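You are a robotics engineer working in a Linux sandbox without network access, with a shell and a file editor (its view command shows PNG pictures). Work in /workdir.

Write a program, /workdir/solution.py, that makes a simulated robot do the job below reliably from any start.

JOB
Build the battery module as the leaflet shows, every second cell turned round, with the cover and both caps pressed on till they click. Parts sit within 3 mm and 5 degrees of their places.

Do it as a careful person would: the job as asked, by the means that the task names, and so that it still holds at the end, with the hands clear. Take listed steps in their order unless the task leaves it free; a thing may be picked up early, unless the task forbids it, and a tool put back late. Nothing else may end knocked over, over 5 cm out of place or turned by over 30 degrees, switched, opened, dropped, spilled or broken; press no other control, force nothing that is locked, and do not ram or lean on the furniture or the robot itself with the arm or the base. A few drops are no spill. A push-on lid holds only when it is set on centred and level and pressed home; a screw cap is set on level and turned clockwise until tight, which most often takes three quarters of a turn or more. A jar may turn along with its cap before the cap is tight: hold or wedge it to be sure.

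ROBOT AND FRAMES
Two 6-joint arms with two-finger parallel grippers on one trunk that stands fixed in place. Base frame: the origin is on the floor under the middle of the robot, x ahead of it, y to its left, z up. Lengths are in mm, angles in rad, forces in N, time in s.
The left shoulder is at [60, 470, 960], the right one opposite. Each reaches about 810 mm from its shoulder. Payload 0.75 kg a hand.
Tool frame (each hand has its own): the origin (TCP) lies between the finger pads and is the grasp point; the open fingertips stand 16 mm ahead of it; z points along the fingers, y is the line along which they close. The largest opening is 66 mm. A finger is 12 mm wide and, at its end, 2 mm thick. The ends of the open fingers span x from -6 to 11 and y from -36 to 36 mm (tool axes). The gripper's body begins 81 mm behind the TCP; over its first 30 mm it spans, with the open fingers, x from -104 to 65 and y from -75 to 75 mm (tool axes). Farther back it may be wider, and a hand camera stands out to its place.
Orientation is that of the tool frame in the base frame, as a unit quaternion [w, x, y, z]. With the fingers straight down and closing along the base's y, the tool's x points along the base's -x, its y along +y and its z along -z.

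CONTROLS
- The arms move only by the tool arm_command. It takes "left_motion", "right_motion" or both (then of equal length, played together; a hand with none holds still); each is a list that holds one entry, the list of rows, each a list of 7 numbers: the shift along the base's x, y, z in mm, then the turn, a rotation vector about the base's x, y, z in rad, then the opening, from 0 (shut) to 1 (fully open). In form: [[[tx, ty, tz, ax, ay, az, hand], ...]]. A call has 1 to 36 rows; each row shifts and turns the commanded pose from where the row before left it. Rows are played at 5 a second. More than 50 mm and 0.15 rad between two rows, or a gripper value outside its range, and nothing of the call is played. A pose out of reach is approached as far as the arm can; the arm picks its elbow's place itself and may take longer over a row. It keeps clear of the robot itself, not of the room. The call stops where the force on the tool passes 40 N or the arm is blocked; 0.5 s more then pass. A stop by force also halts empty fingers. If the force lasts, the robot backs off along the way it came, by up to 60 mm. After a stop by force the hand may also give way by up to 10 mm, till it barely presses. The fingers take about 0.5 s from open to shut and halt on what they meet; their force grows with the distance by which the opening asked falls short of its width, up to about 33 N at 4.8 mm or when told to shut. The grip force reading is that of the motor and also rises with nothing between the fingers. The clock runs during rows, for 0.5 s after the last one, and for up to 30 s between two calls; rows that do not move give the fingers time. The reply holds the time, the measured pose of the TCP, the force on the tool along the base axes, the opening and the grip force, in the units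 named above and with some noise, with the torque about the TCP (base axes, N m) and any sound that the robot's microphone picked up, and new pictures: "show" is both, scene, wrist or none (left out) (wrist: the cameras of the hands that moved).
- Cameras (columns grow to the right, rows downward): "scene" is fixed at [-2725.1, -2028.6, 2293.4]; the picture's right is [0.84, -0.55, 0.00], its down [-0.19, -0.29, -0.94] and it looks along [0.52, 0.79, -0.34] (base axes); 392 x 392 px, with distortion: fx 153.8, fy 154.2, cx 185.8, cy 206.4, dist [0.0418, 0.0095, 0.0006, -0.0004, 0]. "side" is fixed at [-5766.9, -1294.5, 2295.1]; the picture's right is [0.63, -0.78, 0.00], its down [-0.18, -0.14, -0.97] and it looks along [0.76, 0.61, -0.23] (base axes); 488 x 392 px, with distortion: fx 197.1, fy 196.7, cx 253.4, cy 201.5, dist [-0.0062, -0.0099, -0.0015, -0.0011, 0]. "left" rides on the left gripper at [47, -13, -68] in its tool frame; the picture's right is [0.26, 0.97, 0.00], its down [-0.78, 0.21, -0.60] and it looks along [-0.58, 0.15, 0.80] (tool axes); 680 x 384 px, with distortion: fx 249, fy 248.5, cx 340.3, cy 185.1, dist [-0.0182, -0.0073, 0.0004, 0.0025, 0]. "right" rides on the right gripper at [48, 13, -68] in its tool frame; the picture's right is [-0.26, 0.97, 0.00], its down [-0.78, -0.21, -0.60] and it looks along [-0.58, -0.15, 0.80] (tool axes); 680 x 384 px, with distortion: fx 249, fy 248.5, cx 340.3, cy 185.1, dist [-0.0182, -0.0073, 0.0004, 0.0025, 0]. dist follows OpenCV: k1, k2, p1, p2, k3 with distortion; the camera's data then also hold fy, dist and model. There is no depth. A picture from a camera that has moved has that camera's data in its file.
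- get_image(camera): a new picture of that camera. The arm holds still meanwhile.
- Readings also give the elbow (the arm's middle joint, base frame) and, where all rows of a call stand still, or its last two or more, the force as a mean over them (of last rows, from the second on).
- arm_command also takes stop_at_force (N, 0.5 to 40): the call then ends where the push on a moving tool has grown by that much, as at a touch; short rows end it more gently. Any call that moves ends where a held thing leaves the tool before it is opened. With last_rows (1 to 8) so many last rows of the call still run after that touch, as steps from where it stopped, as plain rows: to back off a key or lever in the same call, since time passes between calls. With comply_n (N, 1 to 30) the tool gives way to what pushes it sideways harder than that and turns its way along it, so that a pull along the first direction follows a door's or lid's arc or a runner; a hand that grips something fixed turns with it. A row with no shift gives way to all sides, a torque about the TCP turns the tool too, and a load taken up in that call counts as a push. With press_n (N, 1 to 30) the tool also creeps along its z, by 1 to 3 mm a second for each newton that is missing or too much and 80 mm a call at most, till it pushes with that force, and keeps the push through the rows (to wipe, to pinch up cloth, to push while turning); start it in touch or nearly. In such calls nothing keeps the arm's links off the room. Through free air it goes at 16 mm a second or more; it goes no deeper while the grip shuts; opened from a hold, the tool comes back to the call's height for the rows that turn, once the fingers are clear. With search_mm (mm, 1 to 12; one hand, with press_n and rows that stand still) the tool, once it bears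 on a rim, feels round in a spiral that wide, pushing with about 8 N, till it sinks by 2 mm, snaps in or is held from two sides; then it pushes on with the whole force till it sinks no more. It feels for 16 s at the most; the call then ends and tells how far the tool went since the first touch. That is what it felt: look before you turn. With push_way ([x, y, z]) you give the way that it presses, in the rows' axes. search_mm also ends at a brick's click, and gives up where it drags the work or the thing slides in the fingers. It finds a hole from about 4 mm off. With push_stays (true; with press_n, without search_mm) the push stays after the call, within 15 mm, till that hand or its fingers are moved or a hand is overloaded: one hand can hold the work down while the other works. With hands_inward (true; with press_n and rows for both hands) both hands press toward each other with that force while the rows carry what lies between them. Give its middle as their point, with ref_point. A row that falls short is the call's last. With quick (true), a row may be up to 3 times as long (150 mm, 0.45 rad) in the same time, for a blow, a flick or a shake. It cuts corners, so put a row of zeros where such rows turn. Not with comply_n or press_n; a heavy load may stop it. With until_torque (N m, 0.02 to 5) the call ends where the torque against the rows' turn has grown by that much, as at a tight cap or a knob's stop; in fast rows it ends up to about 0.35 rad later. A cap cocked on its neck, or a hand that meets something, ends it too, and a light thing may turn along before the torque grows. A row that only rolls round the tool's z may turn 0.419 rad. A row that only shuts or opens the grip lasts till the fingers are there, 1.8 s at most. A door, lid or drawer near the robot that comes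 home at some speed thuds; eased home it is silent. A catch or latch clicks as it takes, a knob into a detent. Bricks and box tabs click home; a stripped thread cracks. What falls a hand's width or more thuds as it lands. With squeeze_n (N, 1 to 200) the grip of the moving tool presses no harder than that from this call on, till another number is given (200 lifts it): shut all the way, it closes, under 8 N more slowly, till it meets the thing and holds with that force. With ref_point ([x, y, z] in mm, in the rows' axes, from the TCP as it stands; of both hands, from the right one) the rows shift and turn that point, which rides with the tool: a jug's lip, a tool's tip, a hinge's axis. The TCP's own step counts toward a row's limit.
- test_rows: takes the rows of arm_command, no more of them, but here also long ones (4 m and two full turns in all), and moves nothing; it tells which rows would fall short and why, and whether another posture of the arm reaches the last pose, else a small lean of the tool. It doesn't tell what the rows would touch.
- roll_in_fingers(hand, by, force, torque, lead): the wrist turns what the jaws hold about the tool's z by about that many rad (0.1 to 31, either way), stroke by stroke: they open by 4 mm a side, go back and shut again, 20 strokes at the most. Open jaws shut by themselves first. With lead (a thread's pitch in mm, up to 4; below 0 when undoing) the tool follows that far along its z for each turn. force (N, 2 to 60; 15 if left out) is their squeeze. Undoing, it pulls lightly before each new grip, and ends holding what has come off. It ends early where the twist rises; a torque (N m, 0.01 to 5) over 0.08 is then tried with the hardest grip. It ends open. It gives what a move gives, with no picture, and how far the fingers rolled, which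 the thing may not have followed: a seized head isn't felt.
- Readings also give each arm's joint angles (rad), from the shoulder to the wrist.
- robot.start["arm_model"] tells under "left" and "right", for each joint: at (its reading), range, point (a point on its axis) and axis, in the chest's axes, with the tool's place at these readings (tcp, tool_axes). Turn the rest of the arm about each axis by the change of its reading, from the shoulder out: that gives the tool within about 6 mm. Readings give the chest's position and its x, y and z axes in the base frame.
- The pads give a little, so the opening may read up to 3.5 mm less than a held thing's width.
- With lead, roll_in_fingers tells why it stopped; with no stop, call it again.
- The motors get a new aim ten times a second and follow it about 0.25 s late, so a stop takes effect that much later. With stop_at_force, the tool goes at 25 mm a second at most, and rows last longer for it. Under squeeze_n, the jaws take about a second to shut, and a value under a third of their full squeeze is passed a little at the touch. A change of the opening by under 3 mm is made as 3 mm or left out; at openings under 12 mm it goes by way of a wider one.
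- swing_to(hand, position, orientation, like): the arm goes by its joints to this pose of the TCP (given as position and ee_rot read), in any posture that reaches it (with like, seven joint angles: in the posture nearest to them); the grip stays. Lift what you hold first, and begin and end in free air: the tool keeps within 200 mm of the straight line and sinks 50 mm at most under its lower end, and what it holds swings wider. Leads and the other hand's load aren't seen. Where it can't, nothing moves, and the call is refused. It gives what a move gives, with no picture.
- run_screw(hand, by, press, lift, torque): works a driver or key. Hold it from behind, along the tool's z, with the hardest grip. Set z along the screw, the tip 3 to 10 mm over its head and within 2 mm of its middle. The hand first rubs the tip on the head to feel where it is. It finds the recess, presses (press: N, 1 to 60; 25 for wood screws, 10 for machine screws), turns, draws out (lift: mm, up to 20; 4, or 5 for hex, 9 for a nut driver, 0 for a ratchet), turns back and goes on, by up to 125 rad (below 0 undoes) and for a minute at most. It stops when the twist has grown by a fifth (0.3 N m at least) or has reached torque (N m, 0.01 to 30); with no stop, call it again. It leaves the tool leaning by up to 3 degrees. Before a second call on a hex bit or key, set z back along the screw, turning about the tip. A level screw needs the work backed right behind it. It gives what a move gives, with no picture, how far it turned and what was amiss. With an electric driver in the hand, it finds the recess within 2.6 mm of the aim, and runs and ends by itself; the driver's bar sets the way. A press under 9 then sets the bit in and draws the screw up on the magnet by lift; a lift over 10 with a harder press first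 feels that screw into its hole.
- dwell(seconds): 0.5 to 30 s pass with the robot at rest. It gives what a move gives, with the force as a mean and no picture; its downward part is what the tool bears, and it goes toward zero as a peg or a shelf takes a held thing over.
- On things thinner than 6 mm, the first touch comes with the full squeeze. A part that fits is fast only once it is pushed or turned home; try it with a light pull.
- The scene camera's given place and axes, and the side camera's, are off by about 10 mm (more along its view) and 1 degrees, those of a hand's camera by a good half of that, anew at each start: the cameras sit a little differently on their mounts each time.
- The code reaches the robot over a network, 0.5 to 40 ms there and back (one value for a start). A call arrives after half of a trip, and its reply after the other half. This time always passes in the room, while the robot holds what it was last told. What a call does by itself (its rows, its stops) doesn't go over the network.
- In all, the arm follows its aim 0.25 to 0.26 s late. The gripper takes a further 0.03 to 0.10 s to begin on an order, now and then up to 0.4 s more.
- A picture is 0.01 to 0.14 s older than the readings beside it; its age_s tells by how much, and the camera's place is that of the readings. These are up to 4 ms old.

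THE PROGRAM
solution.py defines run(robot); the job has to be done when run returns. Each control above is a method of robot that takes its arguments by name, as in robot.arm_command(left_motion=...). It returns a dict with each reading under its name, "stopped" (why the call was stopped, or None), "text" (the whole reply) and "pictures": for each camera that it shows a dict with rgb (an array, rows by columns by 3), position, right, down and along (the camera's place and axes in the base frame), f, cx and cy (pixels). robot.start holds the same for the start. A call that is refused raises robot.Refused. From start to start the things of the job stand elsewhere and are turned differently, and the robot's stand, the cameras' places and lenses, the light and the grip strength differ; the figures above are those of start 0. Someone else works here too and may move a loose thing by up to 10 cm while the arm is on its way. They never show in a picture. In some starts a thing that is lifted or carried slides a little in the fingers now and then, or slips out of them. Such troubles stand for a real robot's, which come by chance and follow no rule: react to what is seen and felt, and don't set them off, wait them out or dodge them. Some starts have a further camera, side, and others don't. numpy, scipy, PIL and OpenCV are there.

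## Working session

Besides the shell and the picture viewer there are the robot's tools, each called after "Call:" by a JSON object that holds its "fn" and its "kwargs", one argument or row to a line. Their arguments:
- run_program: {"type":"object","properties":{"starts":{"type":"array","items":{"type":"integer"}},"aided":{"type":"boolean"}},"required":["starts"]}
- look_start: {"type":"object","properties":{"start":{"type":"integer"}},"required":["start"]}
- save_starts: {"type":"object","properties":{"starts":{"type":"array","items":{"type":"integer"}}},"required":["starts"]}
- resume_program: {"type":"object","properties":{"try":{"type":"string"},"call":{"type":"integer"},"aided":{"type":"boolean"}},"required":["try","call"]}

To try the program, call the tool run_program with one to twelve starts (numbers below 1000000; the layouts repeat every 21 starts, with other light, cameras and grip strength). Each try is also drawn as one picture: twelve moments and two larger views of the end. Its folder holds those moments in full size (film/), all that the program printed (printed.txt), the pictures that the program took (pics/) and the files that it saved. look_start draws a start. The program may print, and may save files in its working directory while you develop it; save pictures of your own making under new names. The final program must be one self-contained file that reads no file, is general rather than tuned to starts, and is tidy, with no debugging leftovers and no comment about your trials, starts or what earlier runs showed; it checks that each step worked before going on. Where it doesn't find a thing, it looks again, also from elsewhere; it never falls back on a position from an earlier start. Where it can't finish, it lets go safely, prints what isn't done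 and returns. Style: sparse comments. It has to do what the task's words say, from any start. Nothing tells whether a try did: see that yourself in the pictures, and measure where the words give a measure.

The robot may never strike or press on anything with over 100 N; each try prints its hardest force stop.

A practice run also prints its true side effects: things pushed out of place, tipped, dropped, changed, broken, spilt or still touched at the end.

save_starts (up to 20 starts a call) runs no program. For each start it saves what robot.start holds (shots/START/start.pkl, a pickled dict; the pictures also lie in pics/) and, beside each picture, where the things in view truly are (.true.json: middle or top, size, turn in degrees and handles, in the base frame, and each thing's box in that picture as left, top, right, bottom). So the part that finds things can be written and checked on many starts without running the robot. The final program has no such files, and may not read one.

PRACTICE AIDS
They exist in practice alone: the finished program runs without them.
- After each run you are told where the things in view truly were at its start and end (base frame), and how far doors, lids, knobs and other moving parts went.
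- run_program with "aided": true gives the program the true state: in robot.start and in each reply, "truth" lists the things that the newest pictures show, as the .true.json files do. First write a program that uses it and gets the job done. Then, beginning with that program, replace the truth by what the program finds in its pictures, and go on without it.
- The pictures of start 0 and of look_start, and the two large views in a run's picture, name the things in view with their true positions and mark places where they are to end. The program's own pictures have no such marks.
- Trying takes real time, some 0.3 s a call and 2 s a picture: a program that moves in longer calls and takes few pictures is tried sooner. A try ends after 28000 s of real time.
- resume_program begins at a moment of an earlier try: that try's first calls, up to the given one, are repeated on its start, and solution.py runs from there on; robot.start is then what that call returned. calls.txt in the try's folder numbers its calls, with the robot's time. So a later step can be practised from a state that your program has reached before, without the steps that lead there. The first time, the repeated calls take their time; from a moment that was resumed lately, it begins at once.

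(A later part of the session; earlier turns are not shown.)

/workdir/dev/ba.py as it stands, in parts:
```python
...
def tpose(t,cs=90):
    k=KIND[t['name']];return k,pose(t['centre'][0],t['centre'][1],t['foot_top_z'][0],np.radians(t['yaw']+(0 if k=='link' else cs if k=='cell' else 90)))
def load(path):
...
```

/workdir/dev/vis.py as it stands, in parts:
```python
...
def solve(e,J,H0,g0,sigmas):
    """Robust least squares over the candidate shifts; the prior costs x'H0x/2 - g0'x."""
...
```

```bash
mkdir -p /workdir/src && cd /workdir
cat > src/a_geometry.py <<'E'
"""Builds the battery module: four cells, three separators, three links, the cover and two caps.

Parts are found with the hand cameras and measured by fitting their drawn edges to the pictures.
The same sightings calibrate the arms. Every part is carried with a grasp that suits both its pick
and its place, by way of the table where no single grasp does. Lengths are in mm, angles in rad.
"""
import itertools
from functools import lru_cache

import cv2
import numpy as np
from scipy.spatial import ConvexHull
from scipy.spatial.transform import Rotation

TABLE = 740.0
UP = np.array([0.0, 0.0, 1.0])


class Trouble(Exception):
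    """A step did not work."""


# ---------------------------------------------------------------- frames

def turn(axis, angle):
    c, s = np.cos(angle), np.sin(angle)
    i, j = (axis + 1) % 3, (axis + 2) % 3
    R = np.zeros(np.shape(angle) + (3, 3))
    R[..., axis, axis] = 1
    R[..., i, i] = R[..., j, j] = c
    R[..., i, j], R[..., j, i] = -s, s
    return R


def frame(p=(0, 0, 0), R=np.eye(3)):
    p = np.asarray(p, float)
    T = np.zeros(np.broadcast_shapes(p.shape[:-1], R.shape[:-2]) + (4, 4))
    T[..., :3, :3], T[..., :3, 3], T[..., 3, 3] = R, p, 1
    return T


def planar(x, y, z, yaw=0.0):
    return frame((x, y, z), turn(2, yaw))


def inv(T):
    R = np.swapaxes(T[..., :3, :3], -1, -2)
    return frame(-(R @ T[..., :3, 3:])[..., 0], R)


def apply(T, P):
    P = np.asarray(P, float)
    if P.ndim == 1:
        return T[..., :3, :3] @ P + T[..., :3, 3]
    return P @ np.swapaxes(T[..., :3, :3], -1, -2) + T[..., None, :3, 3]


def shifted(T, d):
    return frame(T[..., :3, 3] + d, T[..., :3, :3])


def exp(d):
    return frame(d[:3], cv2.Rodrigues(np.array(d[3:], float))[0])


def log(T):
    return np.r_[T[:3, 3], rotvec(T[:3, :3])]


def rotvec(R):
    v = np.array([R[2, 1] - R[1, 2], R[0, 2] - R[2, 0], R[1, 0] - R[0, 1]]) / 2
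    s, c = np.linalg.norm(v), (np.trace(R) - 1) / 2
    if c < -0.9:
        return Rotation.from_matrix(R).as_rotvec()
    return v if s < 1e-9 else v * np.arctan2(s, c) / s


def adjoint(T):
    R, (x, y, z) = T[:3, :3], T[:3, 3]
    A = np.zeros((6, 6))
    A[:3, :3] = A[3:, 3:] = R
    A[:3, 3:] = np.array([[0, -z, y], [z, 0, -x], [-y, x, 0]]) @ R
    return A


def wrap(angle):
    return (angle + np.pi) % (2 * np.pi) - np.pi


def norm(v):
    return np.linalg.norm(v, axis=-1)


def tool_down(heading, tilt=0.0):
    """Fingers down, leaning by tilt toward the heading, with the camera behind them."""
    return turn(2, heading) @ turn(1, np.pi - tilt)


# ---------------------------------------------------------------- kinematics

SHOULDER = {"left": np.array([60.0, 470.0, 960.0]), "right": np.array([60.0, -470.0, 960.0])}
SIGN = {"left": np.array([-1, 1, 1, -1, 1, -1]), "right": np.ones(6)}
UPPER_ARM, FOREARM, HAND, BEND = 305.94, 300.0, 200.0, np.arctan2(60, 300)
LOW = np.array([-1.9, -1.7, 0.40, -2.95, 0.22, -2.95])
HIGH = np.array([1.9, 1.17, 3.0, 2.95, 2.1, 2.95])


def chain(q):
    """Tool pose about the shoulder, with each joint's axis and a point on it."""
    q = np.moveaxis(np.asarray(q, float), -1, 0)
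    waist = turn(2, q[0])
    fore = waist @ turn(1, q[1] + q[2])
    rolled = fore @ turn(2, q[3])
    R = rolled @ turn(1, q[4]) @ turn(2, q[5])
    elbow = (waist @ turn(1, q[1] + BEND))[..., 2] * UPPER_ARM
    wrist = elbow + fore[..., 2] * FOREARM
    axes = [waist[..., 2], waist[..., 1], waist[..., 1], fore[..., 2], rolled[..., 1], R[..., 2]]
    points = [0 * elbow, 0 * elbow, elbow, wrist, wrist, wrist]
    return frame(wrist + R[..., 2] * HAND, R), np.stack(axes, -2), np.stack(points, -2)


def inverse(T):
    """Joint angles for a tool pose about the shoulder; the elbow is straight where it is too far."""
    w = T[..., :3, 3] - HAND * T[..., :3, 2]
    d = norm(w)
    upper = np.arccos(np.clip((UPPER_ARM ** 2 + d * d - FOREARM ** 2) / (2 * UPPER_ARM * d), -1, 1))
    lower = np.arccos(np.clip((FOREARM ** 2 + d * d - UPPER_ARM ** 2) / (2 * FOREARM * d), -1, 1))
    pitch, waist = np.arccos(w[..., 2] / d), np.arctan2(w[..., 1], w[..., 0])
    M = np.swapaxes(turn(2, waist) @ turn(1, pitch + lower), -1, -2) @ T[..., :3, :3]
    return np.stack([waist, pitch - upper - BEND, upper + lower + BEND, np.arctan2(M[..., 1, 2], M[..., 0, 2]),
                     np.arccos(np.clip(M[..., 2, 2], -1, 1)), np.arctan2(M[..., 2, 1], -M[..., 2, 0])], -1)


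def slack(q):
    return np.minimum(q - LOW, HIGH - q).min(-1)
E
cat > src/e_arm.py <<'E'
# ---------------------------------------------------------------- arms

OPEN = 66.0
STIFFNESS = np.array([43.0, 265.0, 227.0, 10.4, 37.0, 10.4])
JITTER = np.array([1.3, 2.2, 2.5, 5.0, 5.0, 4.0]) * 1e-3
SUBSETS = [np.flatnonzero(bits) for bits in itertools.product((0, 1), repeat=6)][1:]


class Arm:
    """One arm: its calibration, and joint-level control that allows for sag and friction."""

    def __init__(self, robot, side):
        self.robot, self.side = robot, side
        self.errors = np.zeros(18)  # base pose, joint offsets, camera mount
        self.mount = None
        self.opening, self.weight = 1.0, 0.0
        self.learnt = np.zeros((2, 6))
        self.take(robot.start)
        self.aim, self.lost = self.q.copy(), True

    def take(self, reply):
        side = self.side
        self.q = np.array(reply[side + "_joint angles"])[[0, 1, 3, 4, 5, 6]] * SIGN[side]
        w, x, y, z = reply[side + "_ee_rot"]
        self.read = frame(reply[side + "_position"], Rotation.from_quat([x, y, z, w]).as_matrix())
        self.width = reply[side + "_width"]
        self.force = np.array(reply.get(side + "_mean force", reply[side + "_wrist_force"]))
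        self.reply = reply

    def base(self):
        return shifted(exp(self.errors[:6]), SHOULDER[self.side])

    def pose(self, q):
        return self.base() @ chain(q + self.errors[6:12])[0]

    def joints(self, T):
        return inverse(inv(self.base()) @ T) - self.errors[6:12]

    def tool(self):
        return shifted(self.pose(self.q), self.read[:3, 3] - SHOULDER[self.side] - chain(self.q)[0][:3, 3])

    def camera(self):
        return self.mount @ exp(self.errors[12:])

    def jacobian(self, q, point):
        _, axes, points = chain(q + self.errors[6:12])
        base = self.base()
        axes = axes @ base[:3, :3].T
        return np.vstack([np.cross(axes, point - apply(base, points)).T, axes.T])

    def give(self, q, force):
        """How far the joints yield to a force on the fingertips."""
        return self.jacobian(q, apply(self.pose(q), (0, 0, 10)))[:3].T @ force * 1e-3 / STIFFNESS

    def lag(self, q, way):
        """How far each joint rests off its command after moving the given way."""
        T, _, points = chain(q)
        lever = (1.1 * np.hypot(*points[3, :2]) + 0.7 * np.hypot(*T[:2, 3])) * 1e-3
        forward = np.array([-3, 4, 0, -3, -4, -3])
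        backward = np.array([3, 7 + 44 * lever, 13, 3, 2, 3])
        own = np.where(way > 0, forward * 1e-3 + self.learnt[0], backward * 1e-3 + self.learnt[1])
        return own + self.give(q, -self.weight * UP)

    def play(self, aims, rest=1, look=False):
        """Commands these joint angles one after the other, a row each or more."""
        rows, before = [], self.aim
        for aim in aims:
            for n in itertools.count(1):
                T = chain(np.linspace(before, aim, n + 1))[0]
                steps = [np.r_[b[:3, 3] - a[:3, 3], rotvec(b[:3, :3] @ a[:3, :3].T)] for a, b in zip(T, T[1:])]
                if all(norm(s[:3]) < 48 and norm(s[3:]) < 0.145 for s in steps):
                    break
            rows += zip(steps, np.linspace(before, aim, n + 1)[1:])
            before = aim
        rows += [(np.zeros(6), before)] * rest
        for i in range(0, len(rows), 36):
            part = rows[i:i + 36]
            motion = [[[float(v) for v in step] + [float(self.opening)] for step, _ in part]]
            show = "wrist" if look and i + 36 >= len(rows) else "none"
            self.take(self.robot.arm_command(show=show, **{self.side + "_motion": motion}))
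            self.aim = part[-1][1]
            if self.reply["stopped"] or "out of reach" in self.reply["text"]:
                self.aim, self.lost = self.q.copy(), True
                return False
        return True

    def swing(self, q):
        """Goes by the joints to an absolute command."""
        aim = q - self.lag(q, q - self.q)
        T = shifted(chain(aim)[0], SHOULDER[self.side])
        x, y, z, w = Rotation.from_matrix(T[:3, :3]).as_quat().tolist()
        like = np.insert(aim * SIGN[self.side], 2, 0).tolist()
        self.take(self.robot.swing_to(hand=self.side, position=T[:3, 3].tolist(), orientation=[w, x, y, z], like=like))
        self.aim, self.lost = aim, bool(self.reply["stopped"])

    def follow(self, path, learn=0.0, push=0.0, **options):
        """Runs along a list of joint angles, leading each joint by its friction."""
        path = np.array(path)
        aims, at, offset = [], self.q.copy(), self.aim - self.q
        moved, way = np.zeros(6, bool), np.zeros(6)
        for i, q in enumerate(path):
            ahead = path[min(i + 1, len(path) - 1)] - at
            go = np.abs(ahead) > 4e-4
            way = np.where(go, np.sign(ahead), way)
            offset = np.where(go, -self.lag(q, way), offset)
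            at, moved = np.where(go, q, at), moved | go
            aims.append(at + offset - self.give(q, UP * push * (i + 1) / len(path)))
        start = self.q
        done = self.play(aims, **options)
        if done and learn:
            miss = np.clip(self.q - at, -0.02, 0.02)
            stuck = np.abs(self.q - start) < 5e-4
            change = np.where(stuck, miss - 1e-3 * way, learn * miss)
            for j in np.flatnonzero(moved):
                self.learnt[int(way[j] < 0), j] += change[j]
        return done

    def error(self, goal, held):
        return log(inv(goal) @ self.tool() @ held)

    def settle(self, goal, held, tolerance, tries=10):
        """Nudges single joints till the frame held (in the tool) lies at the goal within the tolerance."""
        tolerance = np.array(tolerance, float)
        for _ in range(tries):
            e = self.error(goal, held) / tolerance
            if np.abs(e).max() < 1:
                return True
            J = np.kron(np.eye(2), goal[:3, :3].T) @ self.jacobian(self.q, goal[:3, 3]) / tolerance[:, None]
            best = np.inf, None
            for use in SUBSETS:
                A = J[:, use]
                step = -np.linalg.solve(A.T @ A + 300 * np.eye(len(use)), A.T @ e)
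                cost = ((e + A @ step) ** 2).sum() + 0.3 * ((A * JITTER[use]) ** 2).sum() + 300 * step @ step
                if cost < best[0] and np.abs(step).max() > 5e-4:
                    best = cost, np.bincount(use, step, 6)
            if best[1] is None or not self.follow([self.q + best[1]], learn=0.4):
                break
        return np.abs(self.error(goal, held) / tolerance).max() < 1
E
cat > dev/build.py <<'E'
import glob
src='\n\n'.join(open(f).read() for f in sorted(glob.glob('/workdir/src/*.py')))
open('/workdir/main.py','w').write(src)
E
python3 dev/build.py && cat > solution.py <<'E'
import sys,pickle,time,os,re
sys.path.insert(0,'/workdir')
from main import *
def run(robot):
    st=robot.start;A={h:Arm(robot,h) for h in SHOULDER};views=[]
    def go(a,q,look=False):
        Ta,Tb=a.pose(a.q),a.pose(q);n=int(max(norm(Tb[:3,3]-Ta[:3,3])/35,np.abs(q-a.q).max()/.12))+2
        s=np.linspace(0,1,n+1)[1:];s=.5*s+.5*(.5-.5*np.cos(np.pi*s))
        return a.follow(a.q+(q-a.q)*s[:,None],learn=.3,rest=2,look=look)
    for h,a in A.items(): a.swing(a.joints(frame((310,np.sign(SHOULDER[h][1])*500,1030),tool_down(0))))
    for h,a in A.items():
        s=np.sign(SHOULDER[h][1]);home=a.q.copy()
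        for x,y,z,hd,t in ((270,560,1040,0,-15),(290,330,1040,-5,-20),(290,110,1030,-15,-10),(440,90,1000,-40,0),(470,250,1010,20,-10),(500,480,1020,-10,-10),(420,330,1020,-100,-20)):
            q=a.joints(frame((x,s*y,z),tool_down(np.radians(hd*s),np.radians(t))))
            if slack(q)<0: print('skip',x,y,q);continue
            go(a,q,True);views.append((h,a.reply))
        go(a,home)
    log_=[]
    if int(os.getcwd().split('start')[-1])%4==0:
        a=A['right'];rng=np.random.default_rng(0)
        for k in range(12):
            T=frame((rng.uniform(420,560),rng.uniform(-200,-50),1000),tool_down(0,rng.uniform(.3,.8)))
            if slack(a.joints(T))<.1: continue
            held=inv(T)@frame(T[:3,3]-80*UP);G=T@held
            go(a,a.joints(shifted(T,30*UP)));a.follow([a.joints(shifted(T,z*UP)) for z in (24,18,12,6,0)],learn=.3)
            e0=a.error(G,held);c=a.reply['clock'];ok=a.settle(G,held,(.8,.5,2,.02,.02,.012),15);e1=a.error(G,held)
            n=round((a.reply['clock']-c)/.9);a.follow([a.joints(shifted(T,z*UP)) for z in (-3,-6,-9)]);e2=a.error(shifted(G,-9*UP),held)
            log_.append((e0,e1,e2,n,ok))
    pickle.dump((st,views,log_),open('log.pkl','wb'))
E
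```

```text
(no output)
```

Call:
{"fn": "run_program", "kwargs": {
  "starts": [4,8,9,10,14,19],
  "aided": true
}}

```text
start 4: the program ran to its end; ended at 174 s after 123 calls; force stops 0; side effects: none; picture: runs/009_start4/film.png
truly, at the start (base frame, mm): slim prismatic cell middle [349.0, -73.0, 795.0], turned 22.0 degrees; slim prismatic cell middle [560.0, 134.0, 795.0], turned -2.0 degrees; slim prismatic cell middle [362.0, 105.0, 795.0], turned 27.0 degrees; slim prismatic cell middle [480.0, 248.0, 795.0], turned -3.0 degrees; cell separator middle [448.0, -280.0, 792.0], turned -83.0 degrees; push-on link middle [742.0, -471.0, 748.0], turned 155.0 degrees; cell separator middle [455.0, -339.0, 792.0], turned -83.0 degrees; push-on link middle [411.0, -167.0, 748.0], turned 173.0 degrees; cell separator middle [463.0, -399.0, 792.0], turned -83.0 degrees; push-on link middle [664.0, -485.0, 748.0], turned -168.0 degrees; module cover middle [644.0, -346.0, 765.0], turned 101.0 degrees; black terminal cap middle [416.0, 285.0, 751.0], turned 76.0 degrees; red terminal cap middle [470.0, 380.0, 751.0], turned 176.0 degrees; module case middle [505.0, -100.0, 798.0], turned -90.0 degrees; separator stand middle [455.0, -339.0, 755.0], turned -83.0 degrees
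truly, at the end (base frame, mm): slim prismatic cell middle [349.0, -73.0, 795.0], turned 22.0 degrees; slim prismatic cell middle [560.0, 134.0, 795.0], turned -2.0 degrees; slim prismatic cell middle [362.0, 105.0, 795.0], turned 27.0 degrees; slim prismatic cell middle [480.0, 248.0, 795.0], turned -3.0 degrees; cell separator middle [448.0, -280.0, 792.0], turned -83.0 degrees; cell separator middle [455.0, -339.0, 792.0], turned -83.0 degrees; push-on link middle [411.0, -167.0, 748.0], turned 173.0 degrees; cell separator middle [463.0, -399.0, 792.0], turned -83.0 degrees; push-on link middle [664.0, -485.0, 748.0], turned -168.0 degrees; module cover middle [644.0, -346.0, 765.0], turned 101.0 degrees; black terminal cap middle [416.0, 285.0, 751.0], turned 76.0 degrees; red terminal cap middle [470.0, 380.0, 751.0], turned 176.0 degrees; module case middle [505.0, -100.0, 798.0], turned -90.0 degrees; separator stand middle [455.0, -339.0, 755.0], turned -83.0 degrees; leaflet middle [815.0, -9.0, 873.0], turned -90.0 degrees

start 8: the program ran to its end; ended at 139 s after 85 calls; force stops 0; side effects: none; picture: runs/009_start8/film.png
truly, at the start (base frame, mm): slim prismatic cell middle [412.0, -11.0, 795.0], turned -15.0 degrees; slim prismatic cell middle [575.0, 108.0, 795.0], turned 70.0 degrees; slim prismatic cell middle [629.0, 236.0, 795.0], turned -98.0 degrees; slim prismatic cell middle [627.0, 345.0, 795.0], turned -74.0 degrees; cell separator middle [570.0, -245.0, 792.0], turned -96.0 degrees; push-on link middle [322.0, -140.0, 748.0], turned -84.0 degrees; cell separator middle [564.0, -305.0, 792.0], turned -96.0 degrees; push-on link middle [534.0, -512.0, 748.0], turned -28.0 degrees; cell separator middle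 [557.0, -365.0, 792.0], turned -96.0 degrees; push-on link middle [378.0, -391.0, 748.0], turned -12.0 degrees; module cover middle [709.0, -492.0, 765.0], turned 171.0 degrees; black terminal cap middle [440.0, 466.0, 751.0], turned 141.0 degrees; red terminal cap middle [401.0, 245.0, 751.0], turned 134.0 degrees; module case middle [505.0, -50.0, 798.0], turned -90.0 degrees; separator stand middle [564.0, -305.0, 755.0], turned -96.0 degrees
truly, at the end (base frame, mm): slim prismatic cell middle [412.0, -11.0, 795.0], turned -15.0 degrees; slim prismatic cell middle [575.0, 108.0, 795.0], turned 70.0 degrees; slim prismatic cell middle [629.0, 236.0, 795.0], turned -98.0 degrees; slim prismatic cell middle [627.0, 345.0, 795.0], turned -74.0 degrees; cell separator middle [570.0, -245.0, 792.0], turned -96.0 degrees; push-on link middle [322.0, -140.0, 748.0], turned -84.0 degrees; cell separator middle [564.0, -305.0, 792.0], turned -96.0 degrees; push-on link middle [534.0, -512.0, 748.0], turned -28.0 degrees; cell separator middle [557.0, -365.0, 792.0], turned -96.0 degrees; push-on link middle [378.0, -391.0, 748.0], turned -12.0 degrees; module cover middle [709.0, -492.0, 765.0], turned 171.0 degrees; black terminal cap middle [440.0, 466.0, 751.0], turned 141.0 degrees; red terminal cap middle [401.0, 245.0, 751.0], turned 134.0 degrees; module case middle [505.0, -50.0, 798.0], turned -90.0 degrees; separator stand middle [564.0, -305.0, 755.0], turned -96.0 degrees; leaflet middle [839.0, -92.0, 873.0], turned -85.0 degrees

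start 9: the program ran to its end; ended at 52 s after 18 calls; force stops 0; side effects: none; picture: runs/009_start9/film.png
truly, at the start (base frame, mm): slim prismatic cell middle [387.0, -185.0, 795.0], turned -148.0 degrees; slim prismatic cell middle [660.0, 72.0, 795.0], turned -156.0 degrees; slim prismatic cell middle [412.0, 145.0, 795.0], turned -114.0 degrees; slim prismatic cell middle [541.0, 115.0, 795.0], turned -76.0 degrees; cell separator middle [509.0, -339.0, 792.0], turned -66.0 degrees; push-on link middle [686.0, -457.0, 748.0], turned -176.0 degrees; cell separator middle [534.0, -394.0, 792.0], turned -66.0 degrees; push-on link middle [749.0, -333.0, 748.0], turned -86.0 degrees; cell separator middle [559.0, -448.0, 792.0], turned -66.0 degrees; module cover middle [601.0, -647.0, 765.0], turned 105.0 degrees; black terminal cap middle [634.0, 218.0, 751.0], turned -141.0 degrees; red terminal cap middle [476.0, 381.0, 751.0], turned -167.0 degrees
truly, at the end (base frame, mm): slim prismatic cell middle [387.0, -185.0, 795.0], turned -148.0 degrees; slim prismatic cell middle [660.0, 72.0, 795.0], turned -156.0 degrees; slim prismatic cell middle [412.0, 145.0, 795.0], turned -114.0 degrees; slim prismatic cell middle [541.0, 115.0, 795.0], turned -76.0 degrees; cell separator middle [509.0, -339.0, 792.0], turned -66.0 degrees; push-on link middle [686.0, -457.0, 748.0], turned -176.0 degrees; cell separator middle [534.0, -394.0, 792.0], turned -66.0 degrees; push-on link middle [749.0, -333.0, 748.0], turned -86.0 degrees; cell separator middle [559.0, -448.0, 792.0], turned -66.0 degrees; push-on link middle [668.0, -211.0, 748.0], turned -75.0 degrees; module cover middle [601.0, -647.0, 765.0], turned 105.0 degrees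; black terminal cap middle [634.0, 218.0, 751.0], turned -141.0 degrees; red terminal cap middle [476.0, 381.0, 751.0], turned -167.0 degrees; separator stand middle [534.0, -394.0, 755.0], turned -66.0 degrees

start 10: the program ran to its end; ended at 52 s after 18 calls; force stops 0; side effects: none; picture: runs/009_start10/film.png
truly, at the start (base frame, mm): slim prismatic cell middle [501.0, 123.0, 795.0], turned -8.0 degrees; slim prismatic cell middle [621.0, 133.0, 795.0], turned -9.0 degrees; slim prismatic cell middle [625.0, 215.0, 795.0], turned -91.0 degrees; slim prismatic cell middle [465.0, 273.0, 795.0], turned 53.0 degrees; cell separator middle [533.0, -227.0, 792.0], turned -99.0 degrees; push-on link middle [502.0, -35.0, 748.0], turned 71.0 degrees; cell separator middle [524.0, -287.0, 792.0], turned -99.0 degrees; push-on link middle [655.0, -172.0, 748.0], turned -142.0 degrees; cell separator middle [514.0, -346.0, 792.0], turned -99.0 degrees; push-on link middle [545.0, -443.0, 748.0], turned 177.0 degrees; module cover middle [754.0, -366.0, 765.0], turned 158.0 degrees; separator stand middle [524.0, -287.0, 755.0], turned -99.0 degrees; module case middle [605.0, -50.0, 798.0], turned -90.0 degrees
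truly, at the end (base frame, mm): slim prismatic cell middle [501.0, 123.0, 795.0], turned -8.0 degrees; slim prismatic cell middle [621.0, 133.0, 795.0], turned -9.0 degrees; slim prismatic cell middle [625.0, 215.0, 795.0], turned -91.0 degrees; slim prismatic cell middle [465.0, 273.0, 795.0], turned 53.0 degrees; cell separator middle [533.0, -227.0, 792.0], turned -99.0 degrees; push-on link middle [502.0, -35.0, 748.0], turned 71.0 degrees; cell separator middle [524.0, -287.0, 792.0], turned -99.0 degrees; cell separator middle [514.0, -346.0, 792.0], turned -99.0 degrees; push-on link middle [545.0, -443.0, 748.0], turned 177.0 degrees; module cover middle [754.0, -366.0, 765.0], turned 158.0 degrees; black terminal cap middle [521.0, 395.0, 751.0], turned 176.0 degrees; red terminal cap middle [478.0, 361.0, 751.0], turned -82.0 degrees; separator stand middle [524.0, -287.0, 755.0], turned -99.0 degrees

start 14: the program ran to its end; ended at 52 s after 18 calls; force stops 0; side effects: none; picture: runs/009_start14/film.png
truly, at the start (base frame, mm): slim prismatic cell middle [385.0, -376.0, 795.0], turned 180.0 degrees; slim prismatic cell middle [494.0, -77.0, 795.0], turned -61.0 degrees; slim prismatic cell middle [614.0, -24.0, 795.0], turned 128.0 degrees; slim prismatic cell middle [326.0, 152.0, 795.0], turned -27.0 degrees; cell separator middle [563.0, -433.0, 792.0], turned -110.0 degrees; push-on link middle [295.0, -413.0, 748.0], turned -38.0 degrees; cell separator middle [542.0, -489.0, 792.0], turned -110.0 degrees; push-on link middle [670.0, -511.0, 748.0], turned 56.0 degrees; module cover middle [313.0, -664.0, 765.0], turned -169.0 degrees; black terminal cap middle [527.0, 280.0, 751.0], turned 159.0 degrees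; module case middle [505.0, -250.0, 798.0], turned -90.0 degrees; separator stand middle [542.0, -489.0, 755.0], turned -110.0 degrees
truly, at the end (base frame, mm): slim prismatic cell middle [385.0, -376.0, 795.0], turned 180.0 degrees; slim prismatic cell middle [494.0, -77.0, 795.0], turned -61.0 degrees; slim prismatic cell middle [614.0, -24.0, 795.0], turned 128.0 degrees; slim prismatic cell middle [326.0, 152.0, 795.0], turned -27.0 degrees; cell separator middle [563.0, -433.0, 792.0], turned -110.0 degrees; push-on link middle [295.0, -413.0, 748.0], turned -38.0 degrees; cell separator middle [542.0, -489.0, 792.0], turned -110.0 degrees; push-on link middle [588.0, -668.0, 748.0], turned 95.0 degrees; cell separator middle [522.0, -545.0, 792.0], turned -110.0 degrees; push-on link middle [670.0, -511.0, 748.0], turned 56.0 degrees; module cover middle [313.0, -664.0, 765.0], turned -169.0 degrees; black terminal cap middle [527.0, 280.0, 751.0], turned 159.0 degrees; red terminal cap middle [443.0, 294.0, 751.0], turned -159.0 degrees; separator stand middle [542.0, -489.0, 755.0], turned -110.0 degrees; module case middle [505.0, -250.0, 798.0], turned -90.0 degrees

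start 19: the program ran to its end; ended at 53 s after 18 calls; force stops 0; side effects: none; picture: runs/009_start19/film.png
truly, at the start (base frame, mm): slim prismatic cell middle [361.0, -75.0, 795.0], turned -92.0 degrees; slim prismatic cell middle [449.0, 76.0, 795.0], turned 7.0 degrees; slim prismatic cell middle [546.0, 105.0, 795.0], turned -116.0 degrees; slim prismatic cell middle [475.0, 374.0, 795.0], turned 168.0 degrees; cell separator middle [555.0, -242.0, 792.0], turned -72.0 degrees; push-on link middle [688.0, -277.0, 748.0], turned -131.0 degrees; cell separator middle [574.0, -299.0, 792.0], turned -72.0 degrees; push-on link middle [430.0, -344.0, 748.0], turned -82.0 degrees; cell separator middle [593.0, -356.0, 792.0], turned -72.0 degrees; push-on link middle [679.0, -456.0, 748.0], turned -98.0 degrees; module cover middle [352.0, -178.0, 765.0], turned -175.0 degrees; black terminal cap middle [688.0, 250.0, 751.0], turned 153.0 degrees; red terminal cap middle [543.0, 397.0, 751.0], turned -50.0 degrees; module case middle [555.0, -100.0, 798.0], turned -90.0 degrees; separator stand middle [574.0, -299.0, 755.0], turned -72.0 degrees
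truly, at the end (base frame, mm): slim prismatic cell middle [361.0, -75.0, 795.0], turned -92.0 degrees; slim prismatic cell middle [449.0, 76.0, 795.0], turned 7.0 degrees; slim prismatic cell middle [546.0, 105.0, 795.0], turned -116.0 degrees; slim prismatic cell middle [475.0, 374.0, 795.0], turned 168.0 degrees; cell separator middle [555.0, -242.0, 792.0], turned -72.0 degrees; push-on link middle [688.0, -277.0, 748.0], turned -131.0 degrees; cell separator middle [574.0, -299.0, 792.0], turned -72.0 degrees; push-on link middle [430.0, -344.0, 748.0], turned -82.0 degrees; cell separator middle [593.0, -356.0, 792.0], turned -72.0 degrees; push-on link middle [679.0, -456.0, 748.0], turned -98.0 degrees; module cover middle [352.0, -178.0, 765.0], turned -175.0 degrees; black terminal cap middle [688.0, 250.0, 751.0], turned 153.0 degrees; red terminal cap middle [543.0, 397.0, 751.0], turned -50.0 degrees; separator stand middle [574.0, -299.0, 755.0], turned -72.0 degrees
```

```bash
cd /workdir && python3 - <<'E'
import pickle,numpy as np
from PIL import Image
np.set_printoptions(precision=1,suppress=True,linewidth=200)
k=np.array([1,1,1,1e3,1e3,1e3])
for s in (4,8):
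    st,views,L=pickle.load(open(f'runs/009_start{s}/log.pkl','rb'))
    for e0,e1,e2,n,ok in L: print(s,e0*k,e1*k,e2*k,n,ok)
st,views,L=pickle.load(open(f'runs/009_start10/log.pkl','rb'))
ims=[np.array(Image.fromarray(r['pictures'][h]['rgb'][::-1,::-1]).resize((453,256))) for h,r in views];ims.append(ims[0]*0)
Image.fromarray(np.vstack([np.hstack(ims[i:i+3]) for i in range(0,15,3)])).save('/tmp/m.png')
E
```

```text
4 [-1.4 -0.2  0.1  0.7  4.9  0.9] [-0.2  1.2 -0.1 -2.1 -1.2  3.6] [ 0.4 -2.  -1.1 -7.4  4.4 -4.9] 15 False
4 [-0.1 -1.2  0.9 -1.  -0.3 -1.8] [ 0.5  0.2  0.1 -2.  -1.3  1.1] [-1.2 -1.3  0.5 -3.3  1.1 -4.9] 3 True
4 [-0.8 -1.4  0.2 -2.2 -0.2 -0.8] [-0.5 -0.1 -0.5 -0.9  2.1 -4.7] [-2.3 -3.7 -5.5 -6.4 10.7 -1.7] 7 True
4 [-1.2 -1.3  0.1 -3.2 -1.2 -2.7] [ 0.5  0.2  0.3  5.5 -5.5 -6.7] [ 1.   0.2 -1.   0.4 -2.6  3.3] 8 True
4 [-0.6 -1.8  0.1 -2.8  4.2 -3.7] [ 0.3 -0.2  0.8  0.2 -0.3 -3. ] [-1.  -0.8 -2.3  0.1  2.4  3.5] 1 True
4 [-0.2 -1.  -1.  -3.  -2.8  1.8] [ 0.2  0.5  0.4  2.  -9.1 -1.1] [ 0.4 -2.2  0.  -2.3  1.4 -4.1] 2 True
4 [-1.2 -0.4  0.4  1.7  3.6  3.7] [ 0.7  0.  -0.9  7.5 -3.  -1.9] [-0.1 -0.3  0.   1.2 -0.9  3.9] 15 True
4 [ 0.4  0.7 -0.8 -0.4 -5.5  2.2] [-0.3  0.  -0.8  3.4  0.2  0.5] [-2.1  0.8 -1.  -2.5  1.6  3.7] 10 True
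4 [-1.5  0.6 -1.6 -1.5  2.1  8.7] [-0.2 -0.1 -0.7  0.1 -1.3  1.4] [-0.6  0.6 -1.6  1.6  3.1 -3.8] 3 True
4 [ 0.1 -1.4  0.4  2.1  0.8 -5.7] [ 0.1 -0.3  0.9  3.9 -4.8 -0.3] [ 0.4  0.3  0.9  3.4 -1.9  1.1] 6 True
4 [ 0.8  2.4  4.7  4.6 -5.8  3.5] [ 0.4 -0.  -1.  -1.7 -3.  -1.8] [ 0.9  1.2  1.7  3.4 -3.6 -4.1] 2 True
8 [-1.8  0.5  0.6  0.9  5.4  2. ] [-0.4  0.5  0.7  0.7 -0.7  1.7] [-0.2 -1.6 -0.8 -3.4  2.6 -3.7] 7 True
8 [-0.3 -1.2 -1.5 -4.3  3.5  0.5] [-0.7  0.2  0.9  0.8 -1.7  3. ] [-0.4 -2.8 -2.1 -4.5  2.2 -4.1] 3 True
8 [-1.2 -2.2 -4.9 -9.2  4.7  2.6] [ 0.6  0.5  0.4  4.  -2.3 -7.6] [-1.2 -0.4 -1.  -3.8  2.   6.2] 2 True
8 [-1.1 -0.9  1.  -3.3  4.7  0.1] [-0.6  0.4  0.6  2.2 -0.5 -0.8] [-0.3 -1.2  0.  -0.  -0.8 -0.9] 3 True
8 [-1.   0.2 -2.  -1.3  1.3  3.4] [ 0.6  0.1  1.   3.9 -3.8  6. ] [-1.7 -0.2 -3.9 -6.5  1.7  3.2] 2 True
8 [ 0.1 -2.  -3.7 -6.4  2.8 -0.9] [ 0.7  0.   1.1  2.7 -6.5  3.1] [-0.3 -2.6 -3.2 -5.8  5.1 -1.6] 2 True
8 [ 0.1 -1.9 -2.3 -4.   4.5 -2.2] [ 0.2  0.1 -1.6  3.7 -2.3 -1.7] [ 1.  -1.1 -1.1 -5.9 -0.8 -0.2] 2 True
8 [-1.  -0.  -0.3  0.6 -1.6  4.7] [ 0.1 -0.1 -1.7  4.  -5.2 -4.6] [ 1.1 -2.1  0.3 -3.2 -3.7 -5.3] 2 True
8 [-0.7 -1.5  1.3 -3.2 -2.1 -3.6] [-0.  -0.3  0.3 -1.8 -5.1 -5.1] [ 1.4 -1.9  3.5  0.5 -5.9 -2.2] 9 True
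8 [ 1.7 -0.8  1.3 -2.4 -6.  -0.4] [-0.2  0.4  0.4 -2.8 -6.5 -1.3] [ 1.8 -1.5  0.2 -3.  -3.   0.2] 1 True
8 [ 0.3 -0.1  2.1  2.3 -5.3 -0.1] [-0.1 -0.1  0.9  2.2 -5.2  0.6] [-0.1  1.3  2.1  5.9 -5.5  2.9] 1 True
```

View /tmp/m.png

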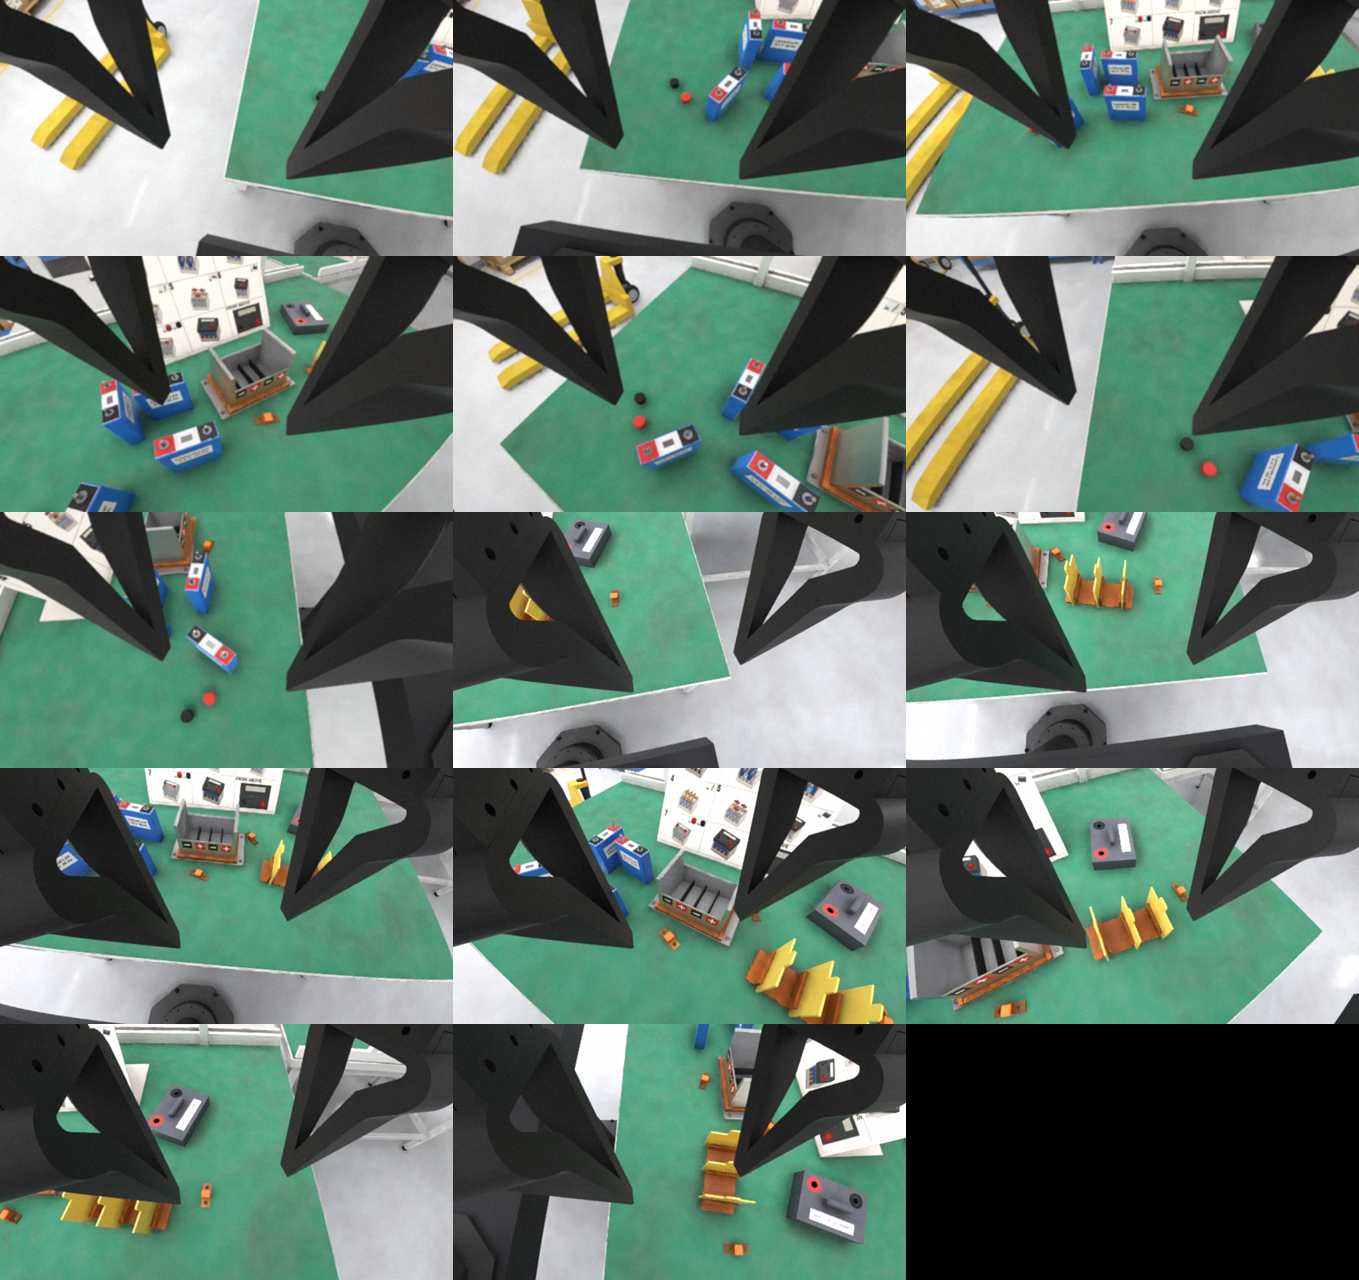

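```bash
cd /workdir
cat > /tmp/c1.py <<'E'
import sys; sys.path.insert(0,'/workdir/dev')
from ba import *
out=[]
for kind,pt,hw,cnt in (('cell',(0,0,95),70,2),('case',(0,0,60),110,2),('red',(0,0,10),30,1),('cover',(-30,0,33),90,1)):
  c=[]
  for s in (13,15):
    if s not in globals().setdefault('VV',{}):
        VV[s]=load(f'/workdir/runs/006_start{s}/log.pkl')[1]
        for v,(T,sc) in zip(VV[s],pickle.load(open(f'/workdir/dev/cam{s}.pkl','rb'))): v.T=T
    for v in VV[s]:
        for t in v.truth:
            k,P=tpose(t)
            if k==kind:
                C=tf(inv(v.T)@P,pt);u=v.px(C)
                if C[2]>0 and abs(u[0]-340)<70 and 50<u[1]<220: c.append((C[2],len(c),v,u))
  for _,_,v,u in sorted(c)[:cnt]:
    im=cv2.getRectSubPix(v.img,(2*hw,2*hw),(float(u[0]),float(u[1])));out.append(np.clip(cv2.resize(im,(450,450),interpolation=cv2.INTER_CUBIC),0,255).astype(np.uint8)[::-1,::-1])
Image.fromarray(np.vstack([np.hstack(out[:3]),np.hstack(out[3:])])).save('/tmp/m.png')
E
python3 /tmp/c1.py >/dev/null
```

```text
(no output)
```

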